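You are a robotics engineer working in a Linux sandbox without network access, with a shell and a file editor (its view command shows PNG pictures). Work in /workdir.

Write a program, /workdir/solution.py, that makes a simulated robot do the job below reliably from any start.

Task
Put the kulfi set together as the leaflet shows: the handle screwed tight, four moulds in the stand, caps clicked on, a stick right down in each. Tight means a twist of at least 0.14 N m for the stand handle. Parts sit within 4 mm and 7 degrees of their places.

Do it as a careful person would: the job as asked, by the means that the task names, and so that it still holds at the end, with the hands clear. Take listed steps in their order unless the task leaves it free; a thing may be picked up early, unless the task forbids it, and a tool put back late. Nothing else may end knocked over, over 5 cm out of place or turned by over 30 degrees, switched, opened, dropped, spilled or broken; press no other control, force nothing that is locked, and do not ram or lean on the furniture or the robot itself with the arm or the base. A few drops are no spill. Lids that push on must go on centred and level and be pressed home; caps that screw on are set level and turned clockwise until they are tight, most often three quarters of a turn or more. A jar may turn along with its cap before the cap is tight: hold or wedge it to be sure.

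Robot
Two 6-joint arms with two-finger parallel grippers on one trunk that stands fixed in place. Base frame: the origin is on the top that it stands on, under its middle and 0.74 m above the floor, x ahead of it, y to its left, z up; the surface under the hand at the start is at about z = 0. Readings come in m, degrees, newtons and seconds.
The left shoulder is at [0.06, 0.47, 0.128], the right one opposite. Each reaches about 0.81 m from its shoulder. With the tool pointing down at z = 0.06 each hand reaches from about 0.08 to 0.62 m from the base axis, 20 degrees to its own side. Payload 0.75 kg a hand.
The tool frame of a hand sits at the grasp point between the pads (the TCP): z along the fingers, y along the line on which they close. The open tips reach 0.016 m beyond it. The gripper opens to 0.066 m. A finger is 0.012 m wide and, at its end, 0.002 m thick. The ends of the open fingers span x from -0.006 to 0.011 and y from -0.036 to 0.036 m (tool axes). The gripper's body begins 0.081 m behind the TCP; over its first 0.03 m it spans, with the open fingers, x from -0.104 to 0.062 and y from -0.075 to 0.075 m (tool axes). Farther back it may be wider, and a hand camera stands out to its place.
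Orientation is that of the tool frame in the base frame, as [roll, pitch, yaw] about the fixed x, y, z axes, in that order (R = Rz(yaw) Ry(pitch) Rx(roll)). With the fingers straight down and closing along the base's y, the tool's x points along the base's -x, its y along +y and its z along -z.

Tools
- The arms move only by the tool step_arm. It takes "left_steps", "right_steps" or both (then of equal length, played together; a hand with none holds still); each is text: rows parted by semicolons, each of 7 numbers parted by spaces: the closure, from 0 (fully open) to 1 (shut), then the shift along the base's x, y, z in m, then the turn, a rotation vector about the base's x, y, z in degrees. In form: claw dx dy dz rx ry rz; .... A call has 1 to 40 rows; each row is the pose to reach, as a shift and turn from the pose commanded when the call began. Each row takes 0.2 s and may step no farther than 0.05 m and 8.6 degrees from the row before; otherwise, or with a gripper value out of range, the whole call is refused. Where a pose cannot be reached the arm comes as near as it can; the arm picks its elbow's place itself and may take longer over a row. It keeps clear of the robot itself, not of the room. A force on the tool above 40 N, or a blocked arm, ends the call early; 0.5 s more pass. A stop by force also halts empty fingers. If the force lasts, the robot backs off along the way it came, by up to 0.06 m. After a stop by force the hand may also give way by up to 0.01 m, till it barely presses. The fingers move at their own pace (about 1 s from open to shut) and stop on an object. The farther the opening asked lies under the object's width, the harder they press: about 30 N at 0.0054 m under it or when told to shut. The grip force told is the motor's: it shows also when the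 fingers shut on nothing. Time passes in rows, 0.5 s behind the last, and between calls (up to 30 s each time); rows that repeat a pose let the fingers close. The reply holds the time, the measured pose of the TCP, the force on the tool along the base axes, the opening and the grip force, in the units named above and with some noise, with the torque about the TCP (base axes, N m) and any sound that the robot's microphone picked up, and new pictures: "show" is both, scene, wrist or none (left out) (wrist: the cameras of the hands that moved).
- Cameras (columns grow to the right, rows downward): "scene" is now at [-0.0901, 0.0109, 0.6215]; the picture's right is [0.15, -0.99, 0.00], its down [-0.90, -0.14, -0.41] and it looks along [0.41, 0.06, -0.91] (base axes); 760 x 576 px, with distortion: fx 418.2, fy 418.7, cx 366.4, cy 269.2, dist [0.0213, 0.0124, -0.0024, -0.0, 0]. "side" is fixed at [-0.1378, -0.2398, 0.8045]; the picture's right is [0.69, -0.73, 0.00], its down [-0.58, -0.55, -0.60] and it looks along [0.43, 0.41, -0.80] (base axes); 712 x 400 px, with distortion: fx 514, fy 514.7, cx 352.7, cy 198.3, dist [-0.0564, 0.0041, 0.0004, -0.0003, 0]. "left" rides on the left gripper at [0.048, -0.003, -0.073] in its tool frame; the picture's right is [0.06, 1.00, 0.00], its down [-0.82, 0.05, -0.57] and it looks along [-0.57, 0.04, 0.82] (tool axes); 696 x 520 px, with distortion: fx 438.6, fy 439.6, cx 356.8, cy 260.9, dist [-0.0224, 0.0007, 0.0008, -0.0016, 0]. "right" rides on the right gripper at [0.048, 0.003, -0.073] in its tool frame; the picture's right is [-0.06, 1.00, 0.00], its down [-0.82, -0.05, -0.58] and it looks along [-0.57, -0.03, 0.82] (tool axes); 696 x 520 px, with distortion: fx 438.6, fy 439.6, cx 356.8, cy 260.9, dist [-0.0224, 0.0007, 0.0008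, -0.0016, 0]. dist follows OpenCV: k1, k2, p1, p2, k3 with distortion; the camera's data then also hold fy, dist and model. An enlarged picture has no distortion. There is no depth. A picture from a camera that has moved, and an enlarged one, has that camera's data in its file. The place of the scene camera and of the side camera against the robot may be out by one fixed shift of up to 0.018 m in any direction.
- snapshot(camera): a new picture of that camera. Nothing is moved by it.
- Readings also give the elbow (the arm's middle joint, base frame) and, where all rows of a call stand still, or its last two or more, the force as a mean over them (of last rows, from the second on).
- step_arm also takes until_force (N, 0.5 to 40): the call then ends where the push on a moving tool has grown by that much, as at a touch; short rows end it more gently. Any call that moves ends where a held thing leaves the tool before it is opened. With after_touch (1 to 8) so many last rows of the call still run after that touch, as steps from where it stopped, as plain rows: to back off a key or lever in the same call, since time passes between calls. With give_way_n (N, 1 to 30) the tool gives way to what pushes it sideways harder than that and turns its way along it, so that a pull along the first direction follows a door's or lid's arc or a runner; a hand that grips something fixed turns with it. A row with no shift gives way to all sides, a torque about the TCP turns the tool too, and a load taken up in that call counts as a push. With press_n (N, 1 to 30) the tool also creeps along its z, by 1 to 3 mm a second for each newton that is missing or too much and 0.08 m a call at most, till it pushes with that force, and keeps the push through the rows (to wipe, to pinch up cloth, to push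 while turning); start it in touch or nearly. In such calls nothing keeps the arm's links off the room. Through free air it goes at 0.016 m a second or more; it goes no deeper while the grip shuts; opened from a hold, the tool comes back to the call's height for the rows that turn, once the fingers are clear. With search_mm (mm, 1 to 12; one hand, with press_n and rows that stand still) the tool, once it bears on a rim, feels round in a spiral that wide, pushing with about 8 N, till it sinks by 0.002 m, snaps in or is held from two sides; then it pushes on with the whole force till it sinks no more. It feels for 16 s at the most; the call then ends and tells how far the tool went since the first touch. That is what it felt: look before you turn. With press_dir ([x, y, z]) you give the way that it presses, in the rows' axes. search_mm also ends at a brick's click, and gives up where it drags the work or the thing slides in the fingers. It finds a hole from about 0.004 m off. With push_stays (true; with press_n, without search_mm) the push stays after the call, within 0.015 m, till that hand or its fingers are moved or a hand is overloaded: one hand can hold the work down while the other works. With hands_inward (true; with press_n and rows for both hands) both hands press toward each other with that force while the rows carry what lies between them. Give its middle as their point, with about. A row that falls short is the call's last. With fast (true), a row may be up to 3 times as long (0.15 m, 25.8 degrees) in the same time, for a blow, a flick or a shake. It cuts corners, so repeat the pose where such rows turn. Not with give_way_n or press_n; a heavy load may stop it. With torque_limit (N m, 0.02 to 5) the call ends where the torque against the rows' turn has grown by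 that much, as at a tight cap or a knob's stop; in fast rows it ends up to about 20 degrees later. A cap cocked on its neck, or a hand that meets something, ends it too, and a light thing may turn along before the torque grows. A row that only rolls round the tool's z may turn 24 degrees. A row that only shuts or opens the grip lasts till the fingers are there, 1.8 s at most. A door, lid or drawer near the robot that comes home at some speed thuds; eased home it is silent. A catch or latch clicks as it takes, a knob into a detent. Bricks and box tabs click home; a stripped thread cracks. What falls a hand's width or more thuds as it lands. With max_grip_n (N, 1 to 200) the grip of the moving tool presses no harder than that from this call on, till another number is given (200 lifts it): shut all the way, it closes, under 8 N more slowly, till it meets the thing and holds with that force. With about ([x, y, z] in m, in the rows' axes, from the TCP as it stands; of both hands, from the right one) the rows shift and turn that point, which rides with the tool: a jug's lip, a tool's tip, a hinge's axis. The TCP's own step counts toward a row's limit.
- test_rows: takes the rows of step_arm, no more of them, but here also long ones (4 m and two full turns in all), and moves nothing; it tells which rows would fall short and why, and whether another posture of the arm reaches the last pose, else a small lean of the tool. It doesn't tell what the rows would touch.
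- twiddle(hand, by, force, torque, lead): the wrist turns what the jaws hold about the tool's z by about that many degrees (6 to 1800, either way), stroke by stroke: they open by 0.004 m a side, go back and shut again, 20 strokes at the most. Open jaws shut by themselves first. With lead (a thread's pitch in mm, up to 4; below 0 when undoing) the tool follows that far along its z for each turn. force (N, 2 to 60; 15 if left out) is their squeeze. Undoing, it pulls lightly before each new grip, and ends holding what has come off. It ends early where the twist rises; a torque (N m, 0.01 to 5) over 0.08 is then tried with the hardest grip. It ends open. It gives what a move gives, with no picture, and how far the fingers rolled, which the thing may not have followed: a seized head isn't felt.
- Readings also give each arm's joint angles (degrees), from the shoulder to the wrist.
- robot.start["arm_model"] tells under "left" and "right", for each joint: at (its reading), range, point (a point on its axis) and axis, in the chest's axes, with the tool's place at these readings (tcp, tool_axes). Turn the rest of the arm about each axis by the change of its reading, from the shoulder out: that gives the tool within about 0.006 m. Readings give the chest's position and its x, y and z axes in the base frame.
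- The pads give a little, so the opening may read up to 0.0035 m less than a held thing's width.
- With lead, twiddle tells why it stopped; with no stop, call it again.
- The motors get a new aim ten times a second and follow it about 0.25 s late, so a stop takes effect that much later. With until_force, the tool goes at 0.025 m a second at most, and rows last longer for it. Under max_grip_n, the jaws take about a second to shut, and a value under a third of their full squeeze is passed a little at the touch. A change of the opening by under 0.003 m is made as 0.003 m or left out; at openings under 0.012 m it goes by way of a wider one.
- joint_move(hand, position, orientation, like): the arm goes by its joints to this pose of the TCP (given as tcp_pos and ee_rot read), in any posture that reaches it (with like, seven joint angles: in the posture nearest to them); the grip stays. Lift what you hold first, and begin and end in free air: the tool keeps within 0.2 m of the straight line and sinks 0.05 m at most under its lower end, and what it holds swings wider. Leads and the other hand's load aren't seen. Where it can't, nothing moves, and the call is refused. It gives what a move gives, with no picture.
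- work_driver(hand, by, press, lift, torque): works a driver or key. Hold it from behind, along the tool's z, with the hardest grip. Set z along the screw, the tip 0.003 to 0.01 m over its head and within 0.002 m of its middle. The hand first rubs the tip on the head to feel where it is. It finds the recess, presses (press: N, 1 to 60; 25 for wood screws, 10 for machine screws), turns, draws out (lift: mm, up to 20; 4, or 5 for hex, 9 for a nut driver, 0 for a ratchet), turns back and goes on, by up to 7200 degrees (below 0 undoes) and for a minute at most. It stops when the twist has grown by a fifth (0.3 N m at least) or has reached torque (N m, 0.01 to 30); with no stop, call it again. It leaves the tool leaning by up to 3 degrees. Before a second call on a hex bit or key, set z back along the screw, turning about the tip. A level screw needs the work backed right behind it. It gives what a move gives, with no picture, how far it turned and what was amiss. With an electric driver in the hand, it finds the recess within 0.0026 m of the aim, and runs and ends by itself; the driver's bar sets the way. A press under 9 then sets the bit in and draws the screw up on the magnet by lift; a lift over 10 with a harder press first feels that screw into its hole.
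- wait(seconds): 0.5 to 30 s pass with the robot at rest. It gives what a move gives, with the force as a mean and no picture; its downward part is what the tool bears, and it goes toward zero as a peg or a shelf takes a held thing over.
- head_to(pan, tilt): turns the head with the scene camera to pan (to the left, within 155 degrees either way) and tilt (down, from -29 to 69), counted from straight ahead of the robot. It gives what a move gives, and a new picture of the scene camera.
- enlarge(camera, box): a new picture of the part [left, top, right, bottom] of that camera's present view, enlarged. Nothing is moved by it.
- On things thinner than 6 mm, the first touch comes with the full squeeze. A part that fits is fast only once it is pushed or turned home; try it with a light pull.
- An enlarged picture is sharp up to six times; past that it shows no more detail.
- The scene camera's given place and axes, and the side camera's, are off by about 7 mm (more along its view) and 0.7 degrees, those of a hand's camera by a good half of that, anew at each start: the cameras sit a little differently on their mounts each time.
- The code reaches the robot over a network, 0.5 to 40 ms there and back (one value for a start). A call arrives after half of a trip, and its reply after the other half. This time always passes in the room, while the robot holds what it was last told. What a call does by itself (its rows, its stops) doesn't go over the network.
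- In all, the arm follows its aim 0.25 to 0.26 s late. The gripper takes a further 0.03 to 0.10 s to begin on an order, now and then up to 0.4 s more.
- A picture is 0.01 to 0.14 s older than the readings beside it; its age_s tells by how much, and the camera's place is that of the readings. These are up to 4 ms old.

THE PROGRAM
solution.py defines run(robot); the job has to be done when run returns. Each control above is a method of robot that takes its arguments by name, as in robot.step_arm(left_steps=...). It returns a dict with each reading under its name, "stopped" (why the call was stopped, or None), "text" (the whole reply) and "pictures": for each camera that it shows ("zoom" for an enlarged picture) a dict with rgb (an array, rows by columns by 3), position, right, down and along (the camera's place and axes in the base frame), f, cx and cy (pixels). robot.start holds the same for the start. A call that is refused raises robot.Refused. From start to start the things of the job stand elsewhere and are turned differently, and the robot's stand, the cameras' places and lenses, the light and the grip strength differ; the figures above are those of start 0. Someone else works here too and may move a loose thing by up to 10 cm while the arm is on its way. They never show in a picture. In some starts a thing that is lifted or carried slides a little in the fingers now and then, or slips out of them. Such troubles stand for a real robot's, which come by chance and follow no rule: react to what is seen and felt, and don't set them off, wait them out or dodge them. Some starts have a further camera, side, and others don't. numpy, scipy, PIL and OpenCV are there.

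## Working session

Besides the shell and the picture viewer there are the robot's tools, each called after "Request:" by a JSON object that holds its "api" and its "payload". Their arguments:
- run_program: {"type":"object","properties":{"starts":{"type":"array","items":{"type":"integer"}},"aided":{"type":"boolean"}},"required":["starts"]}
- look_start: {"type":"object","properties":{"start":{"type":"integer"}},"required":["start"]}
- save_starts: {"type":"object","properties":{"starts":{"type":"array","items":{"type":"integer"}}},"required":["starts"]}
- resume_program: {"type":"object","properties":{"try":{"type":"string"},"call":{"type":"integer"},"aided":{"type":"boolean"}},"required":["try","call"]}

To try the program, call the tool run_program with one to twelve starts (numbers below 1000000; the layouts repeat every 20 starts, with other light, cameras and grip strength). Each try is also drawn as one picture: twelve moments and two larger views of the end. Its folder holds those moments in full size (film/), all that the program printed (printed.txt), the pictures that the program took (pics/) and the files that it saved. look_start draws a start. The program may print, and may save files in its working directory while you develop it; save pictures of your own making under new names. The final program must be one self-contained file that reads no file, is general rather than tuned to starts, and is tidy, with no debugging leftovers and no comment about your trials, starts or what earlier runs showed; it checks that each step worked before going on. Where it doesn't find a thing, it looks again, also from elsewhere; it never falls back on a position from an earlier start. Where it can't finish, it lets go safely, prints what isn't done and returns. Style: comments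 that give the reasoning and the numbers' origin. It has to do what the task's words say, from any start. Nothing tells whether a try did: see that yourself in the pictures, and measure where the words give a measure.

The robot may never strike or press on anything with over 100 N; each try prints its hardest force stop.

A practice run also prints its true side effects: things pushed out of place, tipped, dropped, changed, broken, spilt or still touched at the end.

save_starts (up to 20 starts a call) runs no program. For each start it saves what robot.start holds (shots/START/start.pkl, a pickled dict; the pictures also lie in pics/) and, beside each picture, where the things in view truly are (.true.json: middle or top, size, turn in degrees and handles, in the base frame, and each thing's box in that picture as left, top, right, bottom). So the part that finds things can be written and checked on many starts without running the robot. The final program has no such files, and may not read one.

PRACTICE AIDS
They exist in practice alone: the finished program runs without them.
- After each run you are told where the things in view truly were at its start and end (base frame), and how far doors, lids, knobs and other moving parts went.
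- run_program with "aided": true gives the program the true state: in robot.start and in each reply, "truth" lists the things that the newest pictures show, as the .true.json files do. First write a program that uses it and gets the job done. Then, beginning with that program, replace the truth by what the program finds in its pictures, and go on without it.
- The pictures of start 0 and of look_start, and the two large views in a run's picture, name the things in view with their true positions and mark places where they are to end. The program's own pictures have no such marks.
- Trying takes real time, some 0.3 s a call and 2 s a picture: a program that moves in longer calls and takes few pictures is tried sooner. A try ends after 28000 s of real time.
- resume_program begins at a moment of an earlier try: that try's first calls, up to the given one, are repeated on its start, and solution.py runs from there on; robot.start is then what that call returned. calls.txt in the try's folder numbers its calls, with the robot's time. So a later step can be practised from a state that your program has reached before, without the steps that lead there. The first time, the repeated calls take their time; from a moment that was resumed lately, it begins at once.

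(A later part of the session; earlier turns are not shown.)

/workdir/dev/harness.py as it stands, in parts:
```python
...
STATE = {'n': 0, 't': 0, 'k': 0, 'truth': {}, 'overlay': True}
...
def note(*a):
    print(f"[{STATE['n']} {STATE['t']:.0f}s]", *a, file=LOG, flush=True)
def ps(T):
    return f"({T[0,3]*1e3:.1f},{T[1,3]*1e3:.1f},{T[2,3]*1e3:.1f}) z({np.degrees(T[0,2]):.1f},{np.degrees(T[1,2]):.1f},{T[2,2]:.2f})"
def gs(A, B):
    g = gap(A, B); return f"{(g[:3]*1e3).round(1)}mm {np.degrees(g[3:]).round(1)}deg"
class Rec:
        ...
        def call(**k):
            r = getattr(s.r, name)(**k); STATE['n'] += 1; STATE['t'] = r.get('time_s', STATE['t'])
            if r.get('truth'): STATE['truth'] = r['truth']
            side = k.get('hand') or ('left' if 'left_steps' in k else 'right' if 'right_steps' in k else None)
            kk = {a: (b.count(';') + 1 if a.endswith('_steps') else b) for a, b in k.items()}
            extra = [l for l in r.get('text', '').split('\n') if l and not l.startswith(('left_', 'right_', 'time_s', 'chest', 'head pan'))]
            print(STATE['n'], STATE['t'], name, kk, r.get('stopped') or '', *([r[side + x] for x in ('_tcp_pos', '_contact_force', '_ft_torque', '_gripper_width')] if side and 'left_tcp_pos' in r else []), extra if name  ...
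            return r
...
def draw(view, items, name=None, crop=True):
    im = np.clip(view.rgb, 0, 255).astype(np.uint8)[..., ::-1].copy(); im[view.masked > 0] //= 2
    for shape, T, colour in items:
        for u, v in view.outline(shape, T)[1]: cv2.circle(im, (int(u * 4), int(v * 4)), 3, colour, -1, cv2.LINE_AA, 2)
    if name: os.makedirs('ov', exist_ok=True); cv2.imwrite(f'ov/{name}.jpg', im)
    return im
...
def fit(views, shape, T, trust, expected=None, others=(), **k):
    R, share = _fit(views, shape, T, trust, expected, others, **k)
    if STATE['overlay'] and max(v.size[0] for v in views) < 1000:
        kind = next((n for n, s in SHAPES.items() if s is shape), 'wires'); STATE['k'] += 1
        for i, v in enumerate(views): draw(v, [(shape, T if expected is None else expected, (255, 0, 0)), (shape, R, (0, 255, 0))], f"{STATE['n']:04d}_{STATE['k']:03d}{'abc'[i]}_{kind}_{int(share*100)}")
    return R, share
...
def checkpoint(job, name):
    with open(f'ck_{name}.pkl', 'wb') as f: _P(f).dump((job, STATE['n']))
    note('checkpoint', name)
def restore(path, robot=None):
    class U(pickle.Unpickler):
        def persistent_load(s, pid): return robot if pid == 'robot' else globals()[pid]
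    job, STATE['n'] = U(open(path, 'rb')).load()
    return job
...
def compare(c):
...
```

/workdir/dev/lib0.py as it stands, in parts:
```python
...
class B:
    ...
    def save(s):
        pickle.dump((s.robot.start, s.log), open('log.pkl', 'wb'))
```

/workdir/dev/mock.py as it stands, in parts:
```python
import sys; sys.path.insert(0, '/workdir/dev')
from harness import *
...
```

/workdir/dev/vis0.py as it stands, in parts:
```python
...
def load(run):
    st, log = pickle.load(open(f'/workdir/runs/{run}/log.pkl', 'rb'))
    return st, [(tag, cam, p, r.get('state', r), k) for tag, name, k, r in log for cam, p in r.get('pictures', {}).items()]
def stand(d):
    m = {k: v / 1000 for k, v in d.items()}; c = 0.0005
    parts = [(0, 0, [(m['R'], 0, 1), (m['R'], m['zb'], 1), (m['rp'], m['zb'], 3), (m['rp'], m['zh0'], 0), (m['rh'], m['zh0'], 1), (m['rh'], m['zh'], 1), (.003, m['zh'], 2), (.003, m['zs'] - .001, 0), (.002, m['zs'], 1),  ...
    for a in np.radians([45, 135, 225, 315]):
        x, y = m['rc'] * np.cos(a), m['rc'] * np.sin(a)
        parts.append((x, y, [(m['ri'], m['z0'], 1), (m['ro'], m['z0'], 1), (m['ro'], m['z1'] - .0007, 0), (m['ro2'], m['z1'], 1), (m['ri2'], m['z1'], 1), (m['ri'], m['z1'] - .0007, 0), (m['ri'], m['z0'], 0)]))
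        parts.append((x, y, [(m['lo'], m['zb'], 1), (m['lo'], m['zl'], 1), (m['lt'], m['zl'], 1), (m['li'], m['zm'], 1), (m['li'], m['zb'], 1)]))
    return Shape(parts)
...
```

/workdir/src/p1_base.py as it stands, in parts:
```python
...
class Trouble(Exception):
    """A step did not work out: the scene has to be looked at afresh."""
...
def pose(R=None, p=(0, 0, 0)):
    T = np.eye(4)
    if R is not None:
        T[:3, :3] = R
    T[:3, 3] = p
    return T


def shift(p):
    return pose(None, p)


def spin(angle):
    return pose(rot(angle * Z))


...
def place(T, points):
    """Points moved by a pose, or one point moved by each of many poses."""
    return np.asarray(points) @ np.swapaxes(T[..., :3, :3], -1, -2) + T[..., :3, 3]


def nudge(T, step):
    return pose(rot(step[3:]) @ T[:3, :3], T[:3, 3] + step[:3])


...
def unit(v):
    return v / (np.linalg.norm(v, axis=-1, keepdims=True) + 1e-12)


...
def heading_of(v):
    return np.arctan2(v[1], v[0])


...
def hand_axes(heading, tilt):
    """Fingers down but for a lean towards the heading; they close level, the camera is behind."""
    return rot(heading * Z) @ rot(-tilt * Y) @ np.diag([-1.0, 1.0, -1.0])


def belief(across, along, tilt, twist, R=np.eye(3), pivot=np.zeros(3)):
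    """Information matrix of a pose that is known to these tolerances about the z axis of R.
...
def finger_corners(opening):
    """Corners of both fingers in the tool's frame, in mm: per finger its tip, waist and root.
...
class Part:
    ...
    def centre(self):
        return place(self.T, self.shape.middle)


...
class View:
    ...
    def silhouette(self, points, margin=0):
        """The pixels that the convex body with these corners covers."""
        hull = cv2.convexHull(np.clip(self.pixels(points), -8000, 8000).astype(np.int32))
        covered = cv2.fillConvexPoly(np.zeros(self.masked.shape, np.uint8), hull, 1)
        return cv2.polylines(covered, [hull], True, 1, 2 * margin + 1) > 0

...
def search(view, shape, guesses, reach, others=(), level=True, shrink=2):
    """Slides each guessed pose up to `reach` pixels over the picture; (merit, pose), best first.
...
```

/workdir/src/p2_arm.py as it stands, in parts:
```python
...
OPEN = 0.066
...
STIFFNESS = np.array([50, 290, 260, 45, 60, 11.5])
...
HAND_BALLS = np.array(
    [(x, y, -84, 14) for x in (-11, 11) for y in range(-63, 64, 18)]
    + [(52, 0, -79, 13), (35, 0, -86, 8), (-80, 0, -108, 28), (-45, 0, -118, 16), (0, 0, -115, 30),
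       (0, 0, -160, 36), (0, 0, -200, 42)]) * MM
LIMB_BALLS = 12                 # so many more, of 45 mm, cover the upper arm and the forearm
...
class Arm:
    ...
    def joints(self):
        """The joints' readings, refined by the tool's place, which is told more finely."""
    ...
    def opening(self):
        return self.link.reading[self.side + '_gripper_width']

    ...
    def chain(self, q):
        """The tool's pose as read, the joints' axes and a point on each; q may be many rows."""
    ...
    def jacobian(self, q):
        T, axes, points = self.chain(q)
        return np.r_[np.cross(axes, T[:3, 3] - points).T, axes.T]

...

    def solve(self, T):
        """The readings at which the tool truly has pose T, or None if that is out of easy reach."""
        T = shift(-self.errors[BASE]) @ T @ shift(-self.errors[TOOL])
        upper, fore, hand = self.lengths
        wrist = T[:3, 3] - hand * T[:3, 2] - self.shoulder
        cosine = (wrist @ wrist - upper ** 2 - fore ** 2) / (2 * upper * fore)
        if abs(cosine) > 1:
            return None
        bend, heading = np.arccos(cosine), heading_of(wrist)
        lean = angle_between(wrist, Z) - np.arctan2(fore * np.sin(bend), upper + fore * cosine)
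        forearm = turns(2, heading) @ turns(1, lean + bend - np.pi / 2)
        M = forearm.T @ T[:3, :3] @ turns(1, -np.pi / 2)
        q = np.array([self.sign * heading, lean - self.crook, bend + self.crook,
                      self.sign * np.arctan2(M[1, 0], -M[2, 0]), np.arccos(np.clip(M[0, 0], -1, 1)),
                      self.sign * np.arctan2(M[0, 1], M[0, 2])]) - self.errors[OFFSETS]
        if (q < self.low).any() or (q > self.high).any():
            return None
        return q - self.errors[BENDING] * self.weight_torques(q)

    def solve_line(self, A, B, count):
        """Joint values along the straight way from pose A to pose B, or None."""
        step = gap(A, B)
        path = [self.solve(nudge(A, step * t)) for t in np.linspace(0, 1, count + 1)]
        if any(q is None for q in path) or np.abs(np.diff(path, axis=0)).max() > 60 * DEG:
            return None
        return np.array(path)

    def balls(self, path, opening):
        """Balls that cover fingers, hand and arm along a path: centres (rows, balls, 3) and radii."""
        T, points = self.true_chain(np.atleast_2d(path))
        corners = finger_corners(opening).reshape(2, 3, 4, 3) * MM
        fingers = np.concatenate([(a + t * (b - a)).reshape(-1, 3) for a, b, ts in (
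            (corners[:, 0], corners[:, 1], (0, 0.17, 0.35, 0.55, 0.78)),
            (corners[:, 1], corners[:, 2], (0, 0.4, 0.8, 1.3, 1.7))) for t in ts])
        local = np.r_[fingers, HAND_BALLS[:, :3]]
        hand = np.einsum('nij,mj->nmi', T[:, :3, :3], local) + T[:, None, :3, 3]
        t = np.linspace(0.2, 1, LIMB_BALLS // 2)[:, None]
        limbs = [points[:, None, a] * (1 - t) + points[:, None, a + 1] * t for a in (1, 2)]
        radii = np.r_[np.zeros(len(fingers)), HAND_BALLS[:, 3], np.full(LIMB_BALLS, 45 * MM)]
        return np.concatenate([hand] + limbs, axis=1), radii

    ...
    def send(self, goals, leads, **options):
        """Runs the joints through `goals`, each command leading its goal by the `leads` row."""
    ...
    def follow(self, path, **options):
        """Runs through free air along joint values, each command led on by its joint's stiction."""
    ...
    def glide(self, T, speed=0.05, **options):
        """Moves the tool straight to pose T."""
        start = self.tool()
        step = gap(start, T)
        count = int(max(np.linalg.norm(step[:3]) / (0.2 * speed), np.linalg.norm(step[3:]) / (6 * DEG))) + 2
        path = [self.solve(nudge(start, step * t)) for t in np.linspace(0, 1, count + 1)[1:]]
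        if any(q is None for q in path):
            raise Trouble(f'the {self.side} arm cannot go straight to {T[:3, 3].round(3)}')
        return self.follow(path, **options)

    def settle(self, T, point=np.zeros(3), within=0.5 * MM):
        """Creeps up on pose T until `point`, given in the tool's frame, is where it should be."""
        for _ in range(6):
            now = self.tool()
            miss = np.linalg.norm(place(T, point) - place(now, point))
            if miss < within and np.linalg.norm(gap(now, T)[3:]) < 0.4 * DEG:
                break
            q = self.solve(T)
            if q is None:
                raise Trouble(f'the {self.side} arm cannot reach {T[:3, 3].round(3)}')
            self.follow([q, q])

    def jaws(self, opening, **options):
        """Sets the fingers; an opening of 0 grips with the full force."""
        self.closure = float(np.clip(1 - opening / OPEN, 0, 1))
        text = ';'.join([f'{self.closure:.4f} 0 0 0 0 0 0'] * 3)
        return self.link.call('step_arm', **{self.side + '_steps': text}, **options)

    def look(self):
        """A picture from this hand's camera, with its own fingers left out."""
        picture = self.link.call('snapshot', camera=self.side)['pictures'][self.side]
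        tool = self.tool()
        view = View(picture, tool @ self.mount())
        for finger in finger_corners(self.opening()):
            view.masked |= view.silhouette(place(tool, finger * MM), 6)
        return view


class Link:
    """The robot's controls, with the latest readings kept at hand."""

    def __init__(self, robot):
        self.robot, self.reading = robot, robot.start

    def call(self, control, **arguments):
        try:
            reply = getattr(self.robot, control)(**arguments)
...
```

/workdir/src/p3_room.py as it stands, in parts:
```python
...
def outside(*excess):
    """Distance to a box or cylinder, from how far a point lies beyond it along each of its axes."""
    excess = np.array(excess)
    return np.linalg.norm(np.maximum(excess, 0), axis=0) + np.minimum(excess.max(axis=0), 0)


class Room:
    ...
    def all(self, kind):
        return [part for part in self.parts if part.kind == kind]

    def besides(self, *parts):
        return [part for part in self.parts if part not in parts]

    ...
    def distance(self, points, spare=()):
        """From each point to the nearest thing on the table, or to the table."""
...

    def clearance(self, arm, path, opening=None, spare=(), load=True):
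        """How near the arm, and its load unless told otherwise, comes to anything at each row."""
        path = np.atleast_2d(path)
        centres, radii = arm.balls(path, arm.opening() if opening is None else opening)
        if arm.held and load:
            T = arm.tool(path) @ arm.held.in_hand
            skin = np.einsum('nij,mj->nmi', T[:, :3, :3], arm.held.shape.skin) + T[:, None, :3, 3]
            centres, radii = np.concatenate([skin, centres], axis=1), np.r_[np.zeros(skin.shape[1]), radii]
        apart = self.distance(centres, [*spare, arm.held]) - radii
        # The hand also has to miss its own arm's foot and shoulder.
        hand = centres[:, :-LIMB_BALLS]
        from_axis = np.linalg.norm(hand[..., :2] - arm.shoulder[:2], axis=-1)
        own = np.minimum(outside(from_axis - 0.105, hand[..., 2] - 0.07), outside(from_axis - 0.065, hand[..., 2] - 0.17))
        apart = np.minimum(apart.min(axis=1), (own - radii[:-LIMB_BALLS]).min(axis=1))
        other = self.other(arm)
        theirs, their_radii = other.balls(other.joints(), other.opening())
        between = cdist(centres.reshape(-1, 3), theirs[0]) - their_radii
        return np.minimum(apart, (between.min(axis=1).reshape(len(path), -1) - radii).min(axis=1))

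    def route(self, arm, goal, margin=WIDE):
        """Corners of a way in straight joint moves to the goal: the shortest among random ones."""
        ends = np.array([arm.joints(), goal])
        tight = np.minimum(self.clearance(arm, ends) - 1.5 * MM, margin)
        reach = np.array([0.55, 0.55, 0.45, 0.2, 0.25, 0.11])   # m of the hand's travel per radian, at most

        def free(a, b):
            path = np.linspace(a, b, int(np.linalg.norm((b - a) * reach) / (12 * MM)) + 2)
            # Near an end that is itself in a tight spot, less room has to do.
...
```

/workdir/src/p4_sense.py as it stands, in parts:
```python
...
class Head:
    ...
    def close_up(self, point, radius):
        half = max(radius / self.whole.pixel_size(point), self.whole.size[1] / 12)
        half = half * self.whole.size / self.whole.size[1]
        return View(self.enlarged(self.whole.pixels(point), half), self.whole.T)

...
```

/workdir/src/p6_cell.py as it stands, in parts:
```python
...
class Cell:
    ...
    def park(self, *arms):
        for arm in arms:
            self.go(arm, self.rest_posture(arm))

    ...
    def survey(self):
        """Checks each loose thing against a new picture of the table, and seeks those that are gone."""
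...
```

View /workdir/m.png

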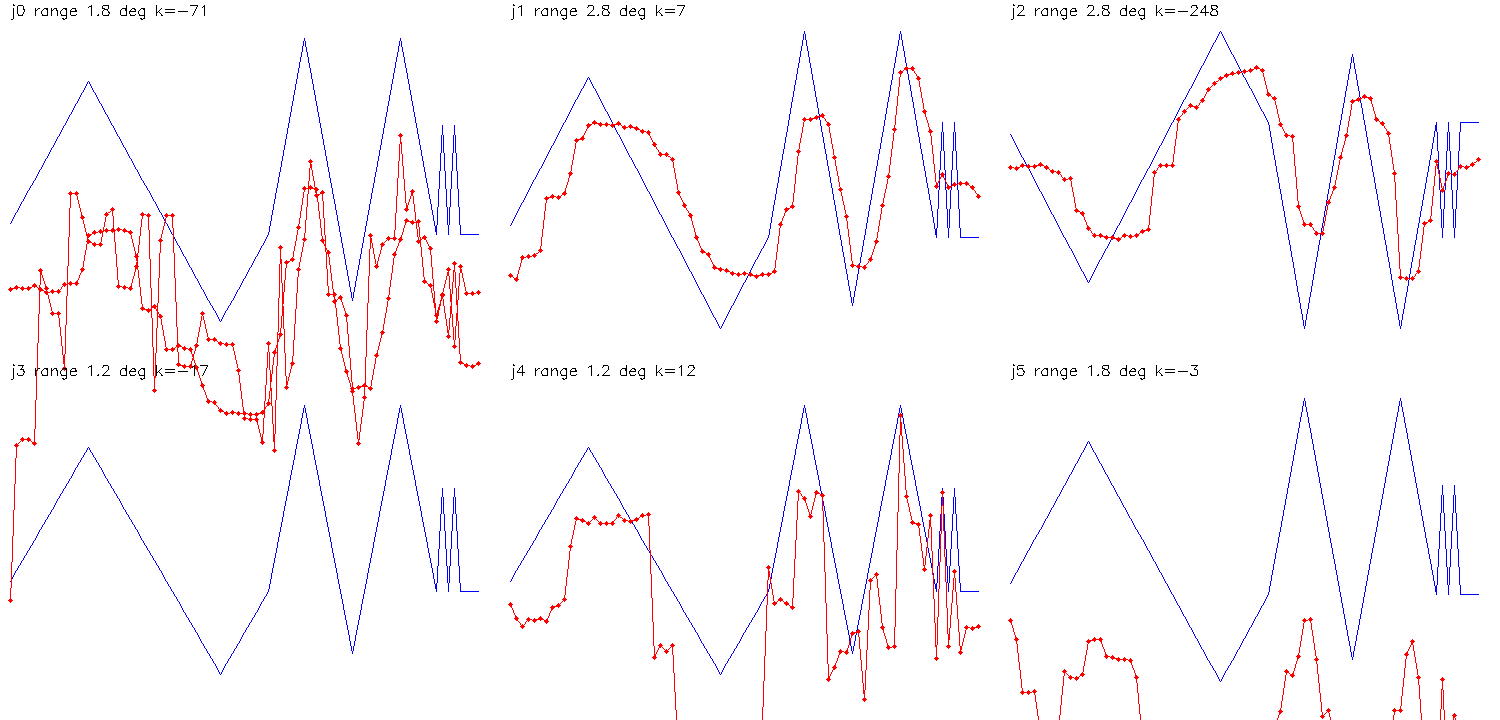

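```bash
cd /workdir; python3 - <<'E'
import numpy as np
np.set_printoptions(suppress=True, linewidth=200, precision=2)
A=np.load('runs/009_start0/stairs.npy')
for i,a in enumerate(A[:60]): print(i, ' '.join(f'{x:5.2f}' for x in a[[0,1,3]]),'|',' '.join(f'{x:5.2f}' for x in a[6:12]))
E
sed -n 3,5p runs/009_start0/detail.txt | cut -c1-400
```

```text
0  0.36  0.67 -0.04 | -0.00  0.24  0.08 -0.11 -0.15  0.10
1  0.42  0.77  0.00 |  0.01  0.20  0.07  0.49 -0.21 -0.01
2  0.48  0.87  0.04 |  0.00  0.39  0.09  0.51 -0.23 -0.30
3  0.54  0.97  0.08 |  0.00  0.40  0.08  0.51 -0.21 -0.30
4  0.60  1.07  0.12 |  0.02  0.41  0.09  0.49 -0.21 -0.29
5  0.66  1.17  0.16 | -0.00  0.45  0.11  1.17 -0.20 -0.53
6  0.72  1.27  0.20 | -0.02  0.91  0.08  1.10 -0.22 -0.51
7  0.78  1.37  0.24 | -0.01  0.93  0.04  1.00 -0.16 -0.51
8  0.84  1.47  0.28 | -0.01  0.92  0.04  1.00 -0.16 -0.51
9  0.90  1.57  0.32 |  0.02  0.95 -0.02  0.78 -0.13 -0.18
10  0.96  1.67  0.36 |  0.03  1.13 -0.02  1.46  0.07 -0.22
11  1.02  1.77  0.40 |  0.03  1.41 -0.29  1.46  0.18 -0.22
12  1.08  1.87  0.44 |  0.11  1.43 -0.32  1.37  0.17 -0.20
13  1.14  1.97  0.48 |  0.30  1.54 -0.45  1.28  0.17 -0.02
14  1.08  1.87  0.44 |  0.31  1.57 -0.51  1.26  0.19 -0.01
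15  1.02  1.77  0.40 |  0.32  1.56 -0.52  1.27  0.16 -0.01
16  0.96  1.67  0.36 |  0.32  1.55 -0.53  1.38  0.16 -0.10
17  0.90  1.57  0.32 |  0.32  1.55 -0.54  1.40  0.16 -0.11
18  0.84  1.47  0.28 |  0.33  1.56 -0.55  1.10  0.19 -0.12
19  0.78  1.37  0.24 |  0.32  1.53 -0.52  1.10  0.18 -0.12
20  0.72  1.27  0.20 |  0.31  1.54 -0.52  1.10  0.17 -0.12
21  0.66  1.17  0.16 |  0.18  1.52 -0.51  1.18  0.18 -0.22
22  0.60  1.07  0.12 | -0.11  1.49 -0.48  1.38  0.19 -0.62
23  0.54  0.97  0.08 | -0.12  1.48 -0.46  1.38  0.20 -0.62
24  0.48  0.87  0.04 | -0.09  1.38  0.03  0.70 -0.36 -0.61
25  0.42  0.77  0.00 | -0.15  1.29  0.10  1.28 -0.31 -1.01
26  0.36  0.67 -0.04 | -0.33  1.29  0.09  1.38 -0.33 -1.23
27  0.30  0.57 -0.08 | -0.33  1.25  0.10  1.38 -0.31 -1.23
28  0.24  0.47 -0.12 | -0.31  0.96  0.50  0.80 -0.85 -1.20
29  0.18  0.37 -0.16 | -0.32  0.85  0.57  0.79 -0.91 -1.21
30  0.12  0.27 -0.20 | -0.33  0.76  0.62  0.79 -0.85 -1.21
31  0.06  0.17 -0.24 | -0.43  0.56  0.60  0.87 -0.82 -1.20
32  0.00  0.07 -0.28 | -0.53  0.45  0.66  1.00 -0.74 -1.40
33 -0.06 -0.03 -0.32 | -0.62  0.42  0.76  0.90 -0.73 -1.49
34 -0.12 -0.13 -0.36 | -0.62  0.30  0.81  0.90 -0.72 -1.49
35 -0.18 -0.23 -0.40 | -0.67  0.29  0.86  0.88 -0.75 -1.50
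36 -0.12 -0.13 -0.36 | -0.68  0.28  0.88  0.88 -0.74 -1.50
37 -0.06 -0.03 -0.32 | -0.68  0.25  0.90  0.88 -0.71 -1.50
38  0.00  0.07 -0.28 | -0.68  0.24  0.91  0.78 -0.71 -1.51
39  0.06  0.17 -0.24 | -0.68  0.25  0.92  0.59 -0.71 -1.49
40  0.12  0.27 -0.20 | -0.69  0.24  0.92  0.59 -0.71 -1.49
41  0.18  0.37 -0.16 | -0.69  0.23  0.95  0.59 -0.74 -1.49
42  0.24  0.47 -0.12 | -0.68  0.24  0.93  0.50 -0.70 -1.39
43  0.30  0.57 -0.08 | -0.63  0.25  0.72  0.88 -0.00 -1.12
44  0.48  0.87  0.04 | -0.35  0.27  0.68  0.47 -0.15 -0.53
45  0.66  1.17  0.16 | -0.25  0.68  0.46  1.25 -0.13 -0.40
46  0.84  1.47  0.28 |  0.14  0.81  0.36  0.71 -0.15 -0.18
47  1.02  1.77  0.40 |  0.16  0.84  0.35  0.80 -0.16 -0.21
48  1.20  2.07  0.52 |  0.34  1.32 -0.26  1.17  0.29 -0.10
49  1.38  2.37  0.64 |  0.56  1.60 -0.42  1.29  0.26  0.09
50  1.20  2.07  0.52 |  0.56  1.60 -0.42  1.59  0.19  0.11
51  1.02  1.77  0.40 |  0.55  1.62 -0.50  1.46  0.28 -0.12
52  0.84  1.47  0.28 |  0.27  1.63 -0.49  1.47  0.27 -0.43
53  0.66  1.17  0.16 |  0.20  1.56 -0.23  1.07 -0.44 -0.40
54  0.48  0.87  0.04 | -0.07  1.27 -0.09  1.07 -0.39 -0.61
55  0.30  0.57 -0.08 | -0.04  0.98  0.17  0.86 -0.33 -0.60
56  0.12  0.27 -0.20 | -0.15  0.75  0.36  0.77 -0.34 -0.71
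57 -0.06 -0.03 -0.32 | -0.54  0.32  0.66  0.69 -0.26 -1.29
58  0.12  0.27 -0.20 | -0.54  0.31  0.67  0.50 -0.26 -1.29
59  0.30  0.57 -0.08 | -0.53  0.31  0.70  0.67 -0.52 -1.21
65 142.8 step_arm {'left_steps': 2}  [0.2774, 0.1279, 0.1488] [-0.3, 0.1, 2.8] [0.09, 0.01, 0.06] 0.066 ["left joints allow a turn about the tool's z of: [180.0, -170.0]"]
66 143.8 step_arm {'left_steps': 2}  [0.2774, 0.1279, 0.1473] [-1.3, 1.6, 1.8] [0.0, 0.04, 0.04] 0.066 ["left joints allow a turn about the tool's z of: [180.0, -170.0]"]
67 144.7 step_arm {'left_steps': 2}  [0.2774, 0.1279, 0.1473] [-0.1, 2.1, 0.9] [0.02, 0.04, 0.05] 0.066 ["left joints allow a turn about the tool's z of: [180.0, -170.0]"]
```

```bash
cd /workdir; python3 - <<'E'
import numpy as np
A=np.load('runs/009_start0/stairs.npy')
for i in list(range(0,32))+list(range(70,79)):
    a=A[i]; print(i, ' '.join(f'{x:5.2f}' for x in a[[1]]),'|',' '.join(f'{x:5.2f}' for x in a[6:12]),'|',' '.join(f'{x:5.2f}' for x in a[12:]))
E
```

```text
0  0.67 | -0.00  0.24  0.08 -0.11 -0.15  0.10 | -0.63 -0.70 -0.24 -0.24  0.09 -0.05
1  0.77 |  0.01  0.20  0.07  0.49 -0.21 -0.01 |  0.02 -1.06 -0.91 -0.01 -0.15  0.03
2  0.87 |  0.00  0.39  0.09  0.51 -0.23 -0.30 |  0.06 -0.75 -0.08  0.07  0.19  0.05
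3  0.97 |  0.00  0.40  0.08  0.51 -0.21 -0.30 | -0.47 -0.36  0.22 -0.08  0.28  0.05
4  1.07 |  0.02  0.41  0.09  0.49 -0.21 -0.29 | -0.02 -0.44  0.28  0.02  0.39  0.02
5  1.17 | -0.00  0.45  0.11  1.17 -0.20 -0.53 | -0.38 -0.50  0.55 -0.11  0.40 -0.02
6  1.27 | -0.02  0.91  0.08  1.10 -0.22 -0.51 | -0.15  0.12  2.04  0.01  1.14 -0.00
7  1.37 | -0.01  0.93  0.04  1.00 -0.16 -0.51 | -0.41  0.42  1.78 -0.12  0.87 -0.04
8  1.47 | -0.01  0.92  0.04  1.00 -0.16 -0.51 | -0.37  0.12  1.06 -0.10  0.56 -0.03
9  1.57 |  0.02  0.95 -0.02  0.78 -0.13 -0.18 | -0.93  0.50  2.33 -0.26  1.13 -0.04
10  1.67 |  0.03  1.13 -0.02  1.46  0.07 -0.22 | -0.17  0.90  3.15 -0.00  1.49  0.02
11  1.77 |  0.03  1.41 -0.29  1.46  0.18 -0.22 | -0.30  0.84  3.15 -0.05  1.53 -0.01
12  1.87 |  0.11  1.43 -0.32  1.37  0.17 -0.20 | -0.48  0.51  2.55 -0.08  1.29  0.00
13  1.97 |  0.30  1.54 -0.45  1.28  0.17 -0.02 | -0.64  0.48  2.65 -0.18  1.31 -0.04
14  1.87 |  0.31  1.57 -0.51  1.26  0.19 -0.01 | -0.09  0.75  2.69 -0.00  1.28 -0.03
15  1.77 |  0.32  1.56 -0.52  1.27  0.16 -0.01 | -0.02  0.64  1.82 -0.03  0.80 -0.03
16  1.67 |  0.32  1.55 -0.53  1.38  0.16 -0.10 |  0.23  0.82  1.81  0.15  0.74  0.07
17  1.57 |  0.32  1.55 -0.54  1.40  0.16 -0.11 |  0.26  0.25  1.47  0.08  0.75  0.01
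18  1.47 |  0.33  1.56 -0.55  1.10  0.19 -0.12 |  0.09 -0.02  0.01  0.10  0.02  0.03
19  1.37 |  0.32  1.53 -0.52  1.10  0.18 -0.12 |  0.43 -0.05 -0.81  0.15 -0.44  0.05
20  1.27 |  0.31  1.54 -0.52  1.10  0.17 -0.12 |  0.50  0.11 -0.53  0.21 -0.33  0.07
21  1.17 |  0.18  1.52 -0.51  1.18  0.18 -0.22 |  0.60 -0.08 -1.80  0.20 -1.01  0.06
22  1.07 | -0.11  1.49 -0.48  1.38  0.19 -0.62 |  0.50  0.19 -1.91  0.14 -1.26  0.03
23  0.97 | -0.12  1.48 -0.46  1.38  0.20 -0.62 |  0.38  0.15 -1.96  0.11 -1.25  0.04
24  0.87 | -0.09  1.38  0.03  0.70 -0.36 -0.61 |  0.17  0.61 -1.23 -0.00 -0.90 -0.02
25  0.77 | -0.15  1.29  0.10  1.28 -0.31 -1.01 |  0.44  0.49 -1.84  0.13 -1.33  0.04
26  0.67 | -0.33  1.29  0.09  1.38 -0.33 -1.23 |  0.13  0.68 -1.37  0.08 -1.08  0.07
27  0.57 | -0.33  1.25  0.10  1.38 -0.31 -1.23 |  0.31  0.57 -1.72  0.10 -1.25  0.05
28  0.47 | -0.31  0.96  0.50  0.80 -0.85 -1.20 |  0.20 -0.47 -3.16 -0.01 -1.61 -0.03
29  0.37 | -0.32  0.85  0.57  0.79 -0.91 -1.21 |  0.53  0.26 -2.08  0.10 -1.33 -0.01
30  0.27 | -0.33  0.76  0.62  0.79 -0.85 -1.21 |  0.48  0.12 -1.98  0.09 -1.33 -0.00
31  0.17 | -0.43  0.56  0.60  0.87 -0.82 -1.20 |  0.62  0.34 -2.41  0.13 -1.61  0.01
70  0.87 |  0.02  1.49 -0.39  1.25  0.19 -0.74 |  0.52  0.55 -1.25  0.16 -1.01  0.03
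71  0.57 | -0.14  1.02  0.13  0.97 -0.36 -0.92 |  0.10  0.25 -2.60  0.07 -1.49  0.06
72  1.57 | -0.04  1.12 -0.12  1.07  0.28 -0.23 | -0.16  0.59  2.60 -0.07  1.44 -0.03
73  0.57 | -0.26  1.00  0.03  1.17 -0.31 -1.11 |  0.92 -0.50 -2.87  0.33 -1.44  0.08
74  1.57 |  0.14  1.03  0.02  0.87 -0.02 -0.43 | -0.04  0.50  2.37 -0.02  1.16 -0.06
75  0.57 | -0.40  1.04  0.09  1.18 -0.34 -1.32 |  0.09  0.49 -1.57  0.09 -1.11  0.07
76  0.57 | -0.42  1.04  0.08  1.08 -0.24 -1.33 |  0.23  0.12 -1.48  0.14 -0.99  0.06
77  0.57 | -0.42  1.01  0.10  1.07 -0.24 -1.33 | -0.76  0.54 -1.49 -0.15 -1.11  0.06
78  0.57 | -0.41  0.93  0.15  1.08 -0.24 -1.33 |  0.14  0.37 -1.32  0.08 -0.94  0.04
```

```bash
cd /workdir; cat > solution.py <<'E'
import sys; sys.path.insert(0, '/workdir/dev')
import harness as H
from harness import *
def run(robot):
    robot = Rec(robot); c = restore('/workdir/runs/007_start0/ck_cal.pkl', robot); arm = c.left; out = []
    T = pose(hand_axes(heading_of(c.stand.centre() - arm.shoulder), 30 * DEG), c.stand.centre() + [-0.03, 0.02, 0.12])
    c.go(arm, arm.solve(T)); cq = arm.joints() + arm.slack; q0 = arm.joints().copy()
    def step(d, n=2):
        nonlocal cq
        new = cq + d * DEG; g = gap(arm.chain(cq)[0], arm.chain(new)[0]) / np.repeat([1, DEG], 3); cq = new
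        r = c.link.call('step_arm', left_steps=';'.join(['0 ' + ' '.join(f'{x:.6f}' for x in g)] * n))
        out.append(np.r_[np.degrees(cq - q0), np.degrees(arm.joints() - q0)])
    for k in range(10): step(np.zeros(6))
    for j in (3, 4, 0, 2, 1):
        for s in [1] * 15 + [-1] * 15: step(np.eye(6)[j] * s * 0.1)
    np.save('stairs.npy', out)
E
```

```text
(no output)
```

Request:
{"api": "resume_program", "payload": {"try": "007_start0", "call": 62, "aided": true}}

```text
start 0: the program ran to its end; ended at 292 s after 161 calls; force stops 0; side effects: none; picture: runs/010_start0/film.png
truly, at the start (base frame, m): kulfi stand middle [0.313, 0.115, 0.032], turned -74.0 degrees; kulfi mould middle [0.246, 0.375, 0.03], turned -90.0 degrees; kulfi stick middle [0.215, -0.18, 0.072], turned -90.0 degrees; kulfi mould middle [0.246, 0.295, 0.03], turned -90.0 degrees; kulfi stick middle [0.259, -0.182, 0.072], turned -90.0 degrees; kulfi mould middle [0.374, 0.375, 0.03], turned -90.0 degrees; kulfi stick middle [0.303, -0.18, 0.072], turned -90.0 degrees; kulfi mould middle [0.374, 0.295, 0.03], turned -90.0 degrees; kulfi stick middle [0.35, -0.18, 0.072], turned -90.0 degrees; mould cap middle [0.217, -0.045, 0.015], turned -90.0 degrees; mould cap middle [0.279, -0.1, 0.015], turned -90.0 degrees; mould cap middle [0.341, -0.045, 0.015], turned -90.0 degrees; mould cap middle [0.403, -0.1, 0.015], turned -90.0 degrees; stand handle middle [0.408, -0.18, 0.065], turned -90.0 degrees; cap tray middle [0.31, -0.115, 0.018], turned -90.0 degrees; mould tray middle [0.31, 0.335, 0.013], turned -90.0 degrees
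truly, at the end (base frame, m): kulfi stand middle [0.313, 0.115, 0.032], turned -74.0 degrees; kulfi mould middle [0.246, 0.375, 0.03], turned -90.0 degrees; kulfi stick middle [0.215, -0.18, 0.072], turned -90.0 degrees; kulfi mould middle [0.246, 0.295, 0.03], turned -90.0 degrees; kulfi stick middle [0.259, -0.182, 0.072], turned -90.0 degrees; kulfi mould middle [0.374, 0.375, 0.03], turned -90.0 degrees; kulfi stick middle [0.303, -0.18, 0.072], turned -90.0 degrees; kulfi mould middle [0.374, 0.295, 0.03], turned -90.0 degrees; kulfi stick middle [0.35, -0.18, 0.072], turned -90.0 degrees; mould cap middle [0.217, -0.045, 0.015], turned -90.0 degrees; mould cap middle [0.279, -0.1, 0.015], turned -90.0 degrees; mould cap middle [0.341, -0.045, 0.015], turned -90.0 degrees; mould cap middle [0.403, -0.1, 0.015], turned -90.0 degrees; stand handle middle [0.408, -0.18, 0.065], turned -90.0 degrees; mould tray middle [0.31, 0.335, 0.013], turned -90.0 degrees; kulfi leaflet middle [0.566, 0.026, 0.133], turned -91.0 degrees
```

```bash
cd /workdir; d=$(ls -d runs/* | tail -1); python3 - $d <<'E'
import sys, numpy as np, cv2
A=np.load(sys.argv[1]+'/stairs.npy'); im=np.full((780,1000,3),255,np.uint8)
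for j in range(6):
    y0=j*130; lo=min(A[:,j].min(),A[:,6+j].min())-.1
    f=lambda v:np.c_[10+np.arange(len(v))*6,y0+125-(v-lo)*45].astype(np.int32)
    cv2.polylines(im,[f(A[:,j])],False,(255,0,0)); cv2.polylines(im,[f(A[:,6+j])],False,(0,0,255))
    for p in f(A[:,6+j]): cv2.circle(im,tuple(map(int,p)),2,(0,0,255),-1)
    cv2.putText(im,f'j{j}',(2,y0+15),0,.5,(0,0,0))
cv2.imwrite('m.png',im)
E
```

```text
(no output)
```

View /workdir/m.png

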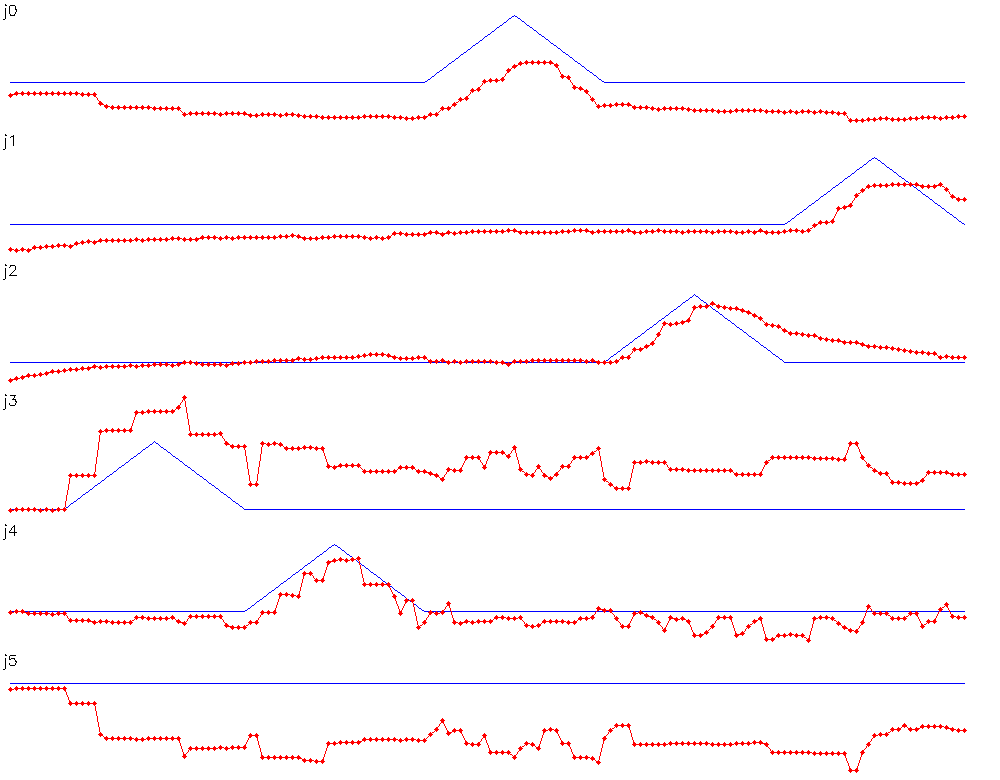

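```bash
cd /workdir; python3 - <<'E'
s=open('/workdir/src/p2_arm.py').read()
a=s.index("    def settle("); b=s.index("    def jaws(")
s=s[:a]+'''    def settle(self, T, point=np.zeros(3), within=0.8 * MM):
        """Creeps up on pose T until `point`, given in the tool's frame, is where it should be.

        The big joints move in jerks of 2 to 3 mm, so the last bit is left to the wrist alone.
        """
        allowed = np.r_[within, within, 1.5 * MM, np.full(3, 1.5 * DEG)]
        for _ in range(12):
            q, now = self.joints(), self.tool()
            miss = gap(now @ shift(point), T @ shift(point)) / allowed
            if np.linalg.norm(miss) < 1.2:
                return
            _, axes, points = self.chain(q)
            wrist = np.r_[np.cross(axes, place(now, point) - points).T, axes.T][:, 3:] / allowed[:, None]
            turn = np.linalg.lstsq(wrist, miss, rcond=None)[0]
            if np.linalg.norm(miss - wrist @ turn) < 1:
                self.send([q + np.r_[0, 0, 0, 0.8 * turn]] * 2, [self.slack * (0, 0, 0, 1, 1, 1)] * 2)
            else:
                self.follow([q + 0.6 * (self.reach(T) - q)] * 2)

'''+s[b:]
s=s.replace('''        path = [self.solve(nudge(start, step * t)) for t in np.linspace(0, 1, count + 1)[1:]]
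        if any(q is None for q in path):
            raise Trouble(f'the {self.side} arm cannot go straight to {T[:3, 3].round(3)}')
        return self.follow(path, **options)
''','''        return self.follow([self.reach(nudge(start, step * t)) for t in np.linspace(0, 1, count + 1)[1:]], **options)
''')
s=s.replace('''    def solve(self, T):
        """The readings at which the tool truly has pose T, or None if that is out of easy reach."""''','''    def solve(self, T, beyond=0.0):
        """The readings at which the tool truly has pose T, or None if that is out of easy reach."""''')
s=s.replace("if (q < self.low).any() or (q > self.high).any():","if (q < self.low - beyond).any() or (q > self.high + beyond).any():")
s=s.replace('''    def solve_line(''','''    def reach(self, T):
        """As solve, for a motion under way: it may use up the reserve that planning leaves."""
        q = self.solve(T, 7 * DEG)
        if q is None:
            raise Trouble(f'the {self.side} arm cannot reach {T[:3, 3].round(3)}')
        return q

    def solve_line(''')
s=s.replace('''        radii = np.r_[np.zeros(len(fingers)), HAND_BALLS[:, 3], np.full(LIMB_BALLS, 45 * MM)]
''','''        # The farther from the fingertips, the more a small error of the tool's tilt counts.
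        radii = np.r_[0.06 * (15 * MM - fingers[:, 2]), HAND_BALLS[:, 3] + 4 * MM, np.full(LIMB_BALLS, 45 * MM)]
''')
s=s.replace('''        for finger in finger_corners(self.opening()):
            view.masked |= view.silhouette(place(tool, finger * MM), 6)
        return view
''','''        for finger in finger_corners(self.opening()):
            view.masked |= view.silhouette(place(tool, finger * MM), 6)
        return view

    def mask(self, view):
        """Marks the pixels that this arm covers in another camera's picture."""
        centres, radii = (values[-len(HAND_BALLS) - LIMB_BALLS:] for values in self.balls(self.joints(), OPEN)[::-1])
        bodies = list(place(self.tool(), finger_corners(self.opening()) * MM))
        for centre, radius in zip(centres, radii):
            bodies.append(centre + radius * BALL)
        for body in bodies:
            view.masked |= view.silhouette(body, 4)
''')
s=s.replace('''        centres, radii = (values[-len(HAND_BALLS) - LIMB_BALLS:] for values in self.balls(self.joints(), OPEN)[::-1])
        bodies = list(place(self.tool(), finger_corners(self.opening()) * MM))
        for centre, radius in zip(centres, radii):
            bodies.append(centre + radius * BALL)
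        for body in bodies:
''','''        centres, radii = self.balls(self.joints(), OPEN)
        ball = unit(np.array(list(itertools.product((-1, 0, 1), repeat=3)), float))
        bodies = [centre + radius * ball for centre, radius in zip(centres[0], radii) if radius > 10 * MM]
        for body in [*bodies, *place(self.tool(), finger_corners(self.opening()) * MM)]:
''')
open('/workdir/src/p2_arm.py','w').write(s)

s=open('/workdir/src/p3_room.py').read()
a=s.index("    def clearance("); b=s.index("    def route(")
s=s[:a]+'''    def gaps(self, arm, path, opening=None, spare=(), load=True):
        """How near each ball of the arm, and of its load, comes to anything at each row of a path."""
        path = np.atleast_2d(path)
        centres, radii = arm.balls(path, arm.opening() if opening is None else opening)
        if arm.held and load:
            T = arm.tool(path) @ arm.held.in_hand
            skin = np.einsum('nij,mj->nmi', T[:, :3, :3], arm.held.shape.skin) + T[:, None, :3, 3]
            centres, radii = np.concatenate([skin, centres], axis=1), np.r_[np.zeros(skin.shape[1]), radii]
        apart = self.distance(centres, [*spare, arm.held])
        # The hand also has to miss its own arm's foot and shoulder, and all of it the other arm.
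        hand = centres[:, :-LIMB_BALLS]
        from_axis = np.linalg.norm(hand[..., :2] - arm.shoulder[:2], axis=-1)
        for radius, top in ((0.105, 0.07), (0.065, 0.17)):
            apart[:, :-LIMB_BALLS] = np.minimum(apart[:, :-LIMB_BALLS], outside(from_axis - radius, hand[..., 2] - top))
        other = self.other(arm)
        theirs, their_radii = other.balls(other.joints(), other.opening())
        between = (cdist(centres.reshape(-1, 3), theirs[0]) - their_radii).min(axis=1)
        return np.minimum(apart, between.reshape(apart.shape)) - radii

    def clearance(self, arm, path, opening=None):
        return self.gaps(arm, path, opening).min(axis=1)

    def rate(self, arm, poses, opening, spare=()):
        """The cost of going straight from pose to pose: infinite if it can't be done, low if roomy."""
        lines = []
        for A, B in zip(poses, poses[1:]):
            lines.append(arm.solve_line(A, B, 2 + int(np.linalg.norm(gap(A, B)[:3]) / (25 * MM))))
            if lines[-1] is None:
                return np.inf
        path = np.concatenate(lines)
        gaps = self.gaps(arm, path, opening, spare, load=False)
        if gaps.min() < 0:
            return np.inf
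        reserve = np.minimum(path - arm.low, arm.high - path).min(axis=0)
        return 0.3 * np.exp(-gaps.min(axis=0) / (5 * MM)).sum() + 2 * np.exp(-reserve / (12 * DEG)).sum()

'''+s[b:]
open('/workdir/src/p3_room.py','w').write(s)
E
cat > src/p7_hands.py <<'E'


# ---------------------------------------------------------------------------------------------
# Taking hold of parts and setting them down
# ---------------------------------------------------------------------------------------------

PAD = np.array([4.3, 0, 9]) * MM    # the spot between the pads that is put on a part's axis
BACK = shift(-70 * MM * Z)          # from a grip to where the hand looks before it, and withdraws to
SPINS = np.arange(0, 360, 7.5) * DEG


class Grip:
    """A hold across a part's axis at this height, the fingers leaning by `tilt` from that axis."""

    def __init__(self, height, tilt, width):
        self.T = pose(hand_axes(0, tilt * DEG), height * MM * Z) @ shift(-PAD)
        self.width = width * MM
        self.opening = min(self.width + 16 * MM, OPEN)


def lifted(T, height):
    return shift(height * Z) @ T


class Hands(Cell):
    def stance(self, arm, part, grip):
        """The best side from which to take this grip: its cost and the tool's pose."""
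        down = part.T[:3, :3].T @ -Z
        # What doesn't stand upright is taken from above, with the fingers closing level.
        spins = SPINS if abs(down[2]) > 0.95 else heading_of(down) + np.array([0, np.pi])
        poses = [part.T @ spin(angle) @ grip.T for angle in spins]
        return min(((self.room.rate(arm, [T @ BACK, T, lifted(T, 45 * MM)], grip.opening, [part]), T) for T in poses),
                   key=lambda option: option[0])

    def berth(self, arm, in_hand, goal, drop, opening, spare=()):
        """The best turn in which to lower a held part onto its goal: its cost and the tool's pose."""
        poses = [goal @ spin(angle) @ inv(in_hand) for angle in SPINS]
        return min(((self.room.rate(arm, [lifted(T, drop), T, T @ BACK], opening, spare), T) for T in poses),
                   key=lambda option: option[0])

    def head_view(self, point, radius):
        view = self.head.close_up(point, radius)
        for arm in self.arms:
            arm.mask(view)
        return view

    def sight(self, arm, part, reach=50):
        """Corrects a resting part's pose from this hand's camera; False if it isn't there."""
        view, others = arm.look(), self.room.besides(part)
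        trust = belief(6 * MM, 1 * MM, 1.5 * DEG, 5 * DEG, pivot=part.centre() - part.T[:3, 3])
        starts = [part.T] + [T for _, T in search(view, part.shape, [part.T], reach, others)]
        T, share = max((fit([view], part.shape, T, trust, part.T, others, blurs=(8, 6, 4, 3, 2, 1.5, 1)) for T in starts),
                       key=lambda result: result[1])
        note('sight', part.kind, round(share, 2), gs(part.T, T))
        if share > 0.5:
            part.T = T
        return share > 0.5

    def take(self, arm, part, grip):
        cost, T = self.stance(arm, part, grip)
        if cost == np.inf:
            raise Trouble(f'the {arm.side} hand cannot get at the {part.kind}')
        arm.jaws(grip.opening)
        self.go(arm, arm.reach(T @ BACK))
        if not self.sight(arm, part):
            raise Trouble(f'the {part.kind} is not where it was')
        across = np.cross(part.T[:3, 2], T[:3, 1]) if abs(part.T[2, 2]) > 0.95 else Z
        T = min((part.T @ spin(heading_of(part.T[:3, :3].T @ across) + turn) @ grip.T for turn in (0, np.pi)),
                key=lambda option: np.linalg.norm(gap(T, option)[3:]))
        near = T @ shift(-12 * MM * Z)
        arm.glide(near)
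        arm.settle(near, PAD, 1.2 * MM)
        arm.glide(T, 0.02)
        arm.settle(T, PAD, 1.2 * MM)
        note('before grip', gs(T, arm.tool()))
        arm.jaws(0)
        note('gripped', arm.opening(), gs(T, arm.tool()))
        if not grip.width - 4.5 * MM < arm.opening() < grip.width + 2.5 * MM:
            raise Trouble(f'the fingers closed to {arm.opening() / MM:.0f} mm on the {part.kind}')
        arm.held, part.arm, part.seat = part, arm, None
        part.in_hand = inv(arm.tool()) @ part.T
        # The pads have drawn the part, or the hand, onto their middle plane.
        part.in_hand[1, 3] -= place(part.in_hand, place(grip.T, PAD))[1]
        arm.glide(lifted(arm.tool(), 45 * MM))

    def inspect(self, arm):
        """Measures how the part lies in the hand; False if it is not there any more."""
        part, view, tool = arm.held, arm.look(), arm.tool()
        expected = tool @ part.in_hand
        # Between flat pads a part can only slide in their plane and turn about their normal.
        trust = belief(3 * MM, 0.7 * MM, 1 * DEG, 5 * DEG, tool[:3, [2, 0, 1]], place(tool, PAD) - expected[:3, 3])
        T, share = fit([view], part.shape, expected, trust, blurs=(12, 8, 6, 4, 3, 2, 1.5))
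        note('in hand', part.kind, round(share, 2), gs(part.in_hand, inv(tool) @ T), arm.opening())
        part.T, part.in_hand = T, inv(tool) @ T
        return share > 0.45

    def let_go(self, arm, opening):
        part = arm.held
        part.T = arm.tool() @ part.in_hand
        arm.jaws(opening)
        arm.held = part.arm = None
        arm.glide(arm.tool() @ BACK)
E
cat > solution.py <<'E'
import sys; sys.path.insert(0, '/workdir/dev')
import harness as H
from harness import *
def zoom(c, point, r, name):
    v = c.head_view(point, r); draw(v, [], f"{STATE['n']:04d}_{name}"); return v
def run(robot):
    robot = Rec(robot); c = restore('/workdir/runs/007_start0/ck_cal.pkl', robot); c.__class__ = Hands
    c.room.parts = []; c.survey(); compare(c)
    # stiffness: press on the table
    arm = c.left; arm.jaws(0)
    T = pose(hand_axes(-1.2, 40 * DEG), [0.17, 0.1, 0.03]); c.go(arm, arm.reach(T)); T = lifted(T, -0.016); arm.glide(T, .02)
    q = arm.joints(); lead0 = arm.slack.copy(); J = arm.jacobian(q)
    for F in (0, 5, 10, 15, 20, 25, 30, 20, 10, 0):
        lead = lead0 + J.T @ [0, 0, -F, 0, 0, 0] / STIFFNESS
        r = arm.send([q] * 4, [lead] * 4)
        note(F, r['stopped'], r.get('left_mean force'), r['left_contact_force'], r['left_ft_torque'], 'e', np.degrees(arm.slack).round(2), 'tau', (J.T @ np.r_[r['left_contact_force'], r['left_ft_torque']]).round(2), gs(T, arm.tool()))
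    arm.glide(lifted(T, .04))
    seats = [c.stand.T @ shift([x * MM, y * MM, 4 * MM]) for x, y in RINGS]
    seats.sort(key=lambda S: S[1, 3])
    for mould, seat in zip(c.room.all('mould'), seats[:2]):
        g = Grip(62, 60, 37)
        c.take(arm, mould, g); c.inspect(arm)
        cost, T = c.berth(arm, mould.in_hand, seat, 0.065, g.opening); note('berth', cost, ps(T))
        c.go(arm, arm.reach(lifted(T, 0.065))); c.inspect(arm); zoom(c, seat[:3, 3] + 0.07 * Z, .07, 'hover')
        foot = mould.in_hand[:3, 3]
        arm.settle(lifted(T, 0.06), foot, 1.5 * MM); arm.glide(lifted(T, 0.012)); arm.settle(lifted(T, 0.012), foot); arm.glide(lifted(T, 0.002), .02)
        note('before release', gs(T, arm.tool())); zoom(c, seat[:3, 3] + 0.05 * Z, .07, 'low')
        c.let_go(arm, g.opening); mould.T = seat.copy(); c.sight(arm, mould); mould.seat = inv(c.stand.T) @ seat
    c.park(arm); zoom(c, c.stand.centre(), .1, 'done'); compare(c)
    checkpoint(c, 'moulds')
E
```

```text
(no output)
```

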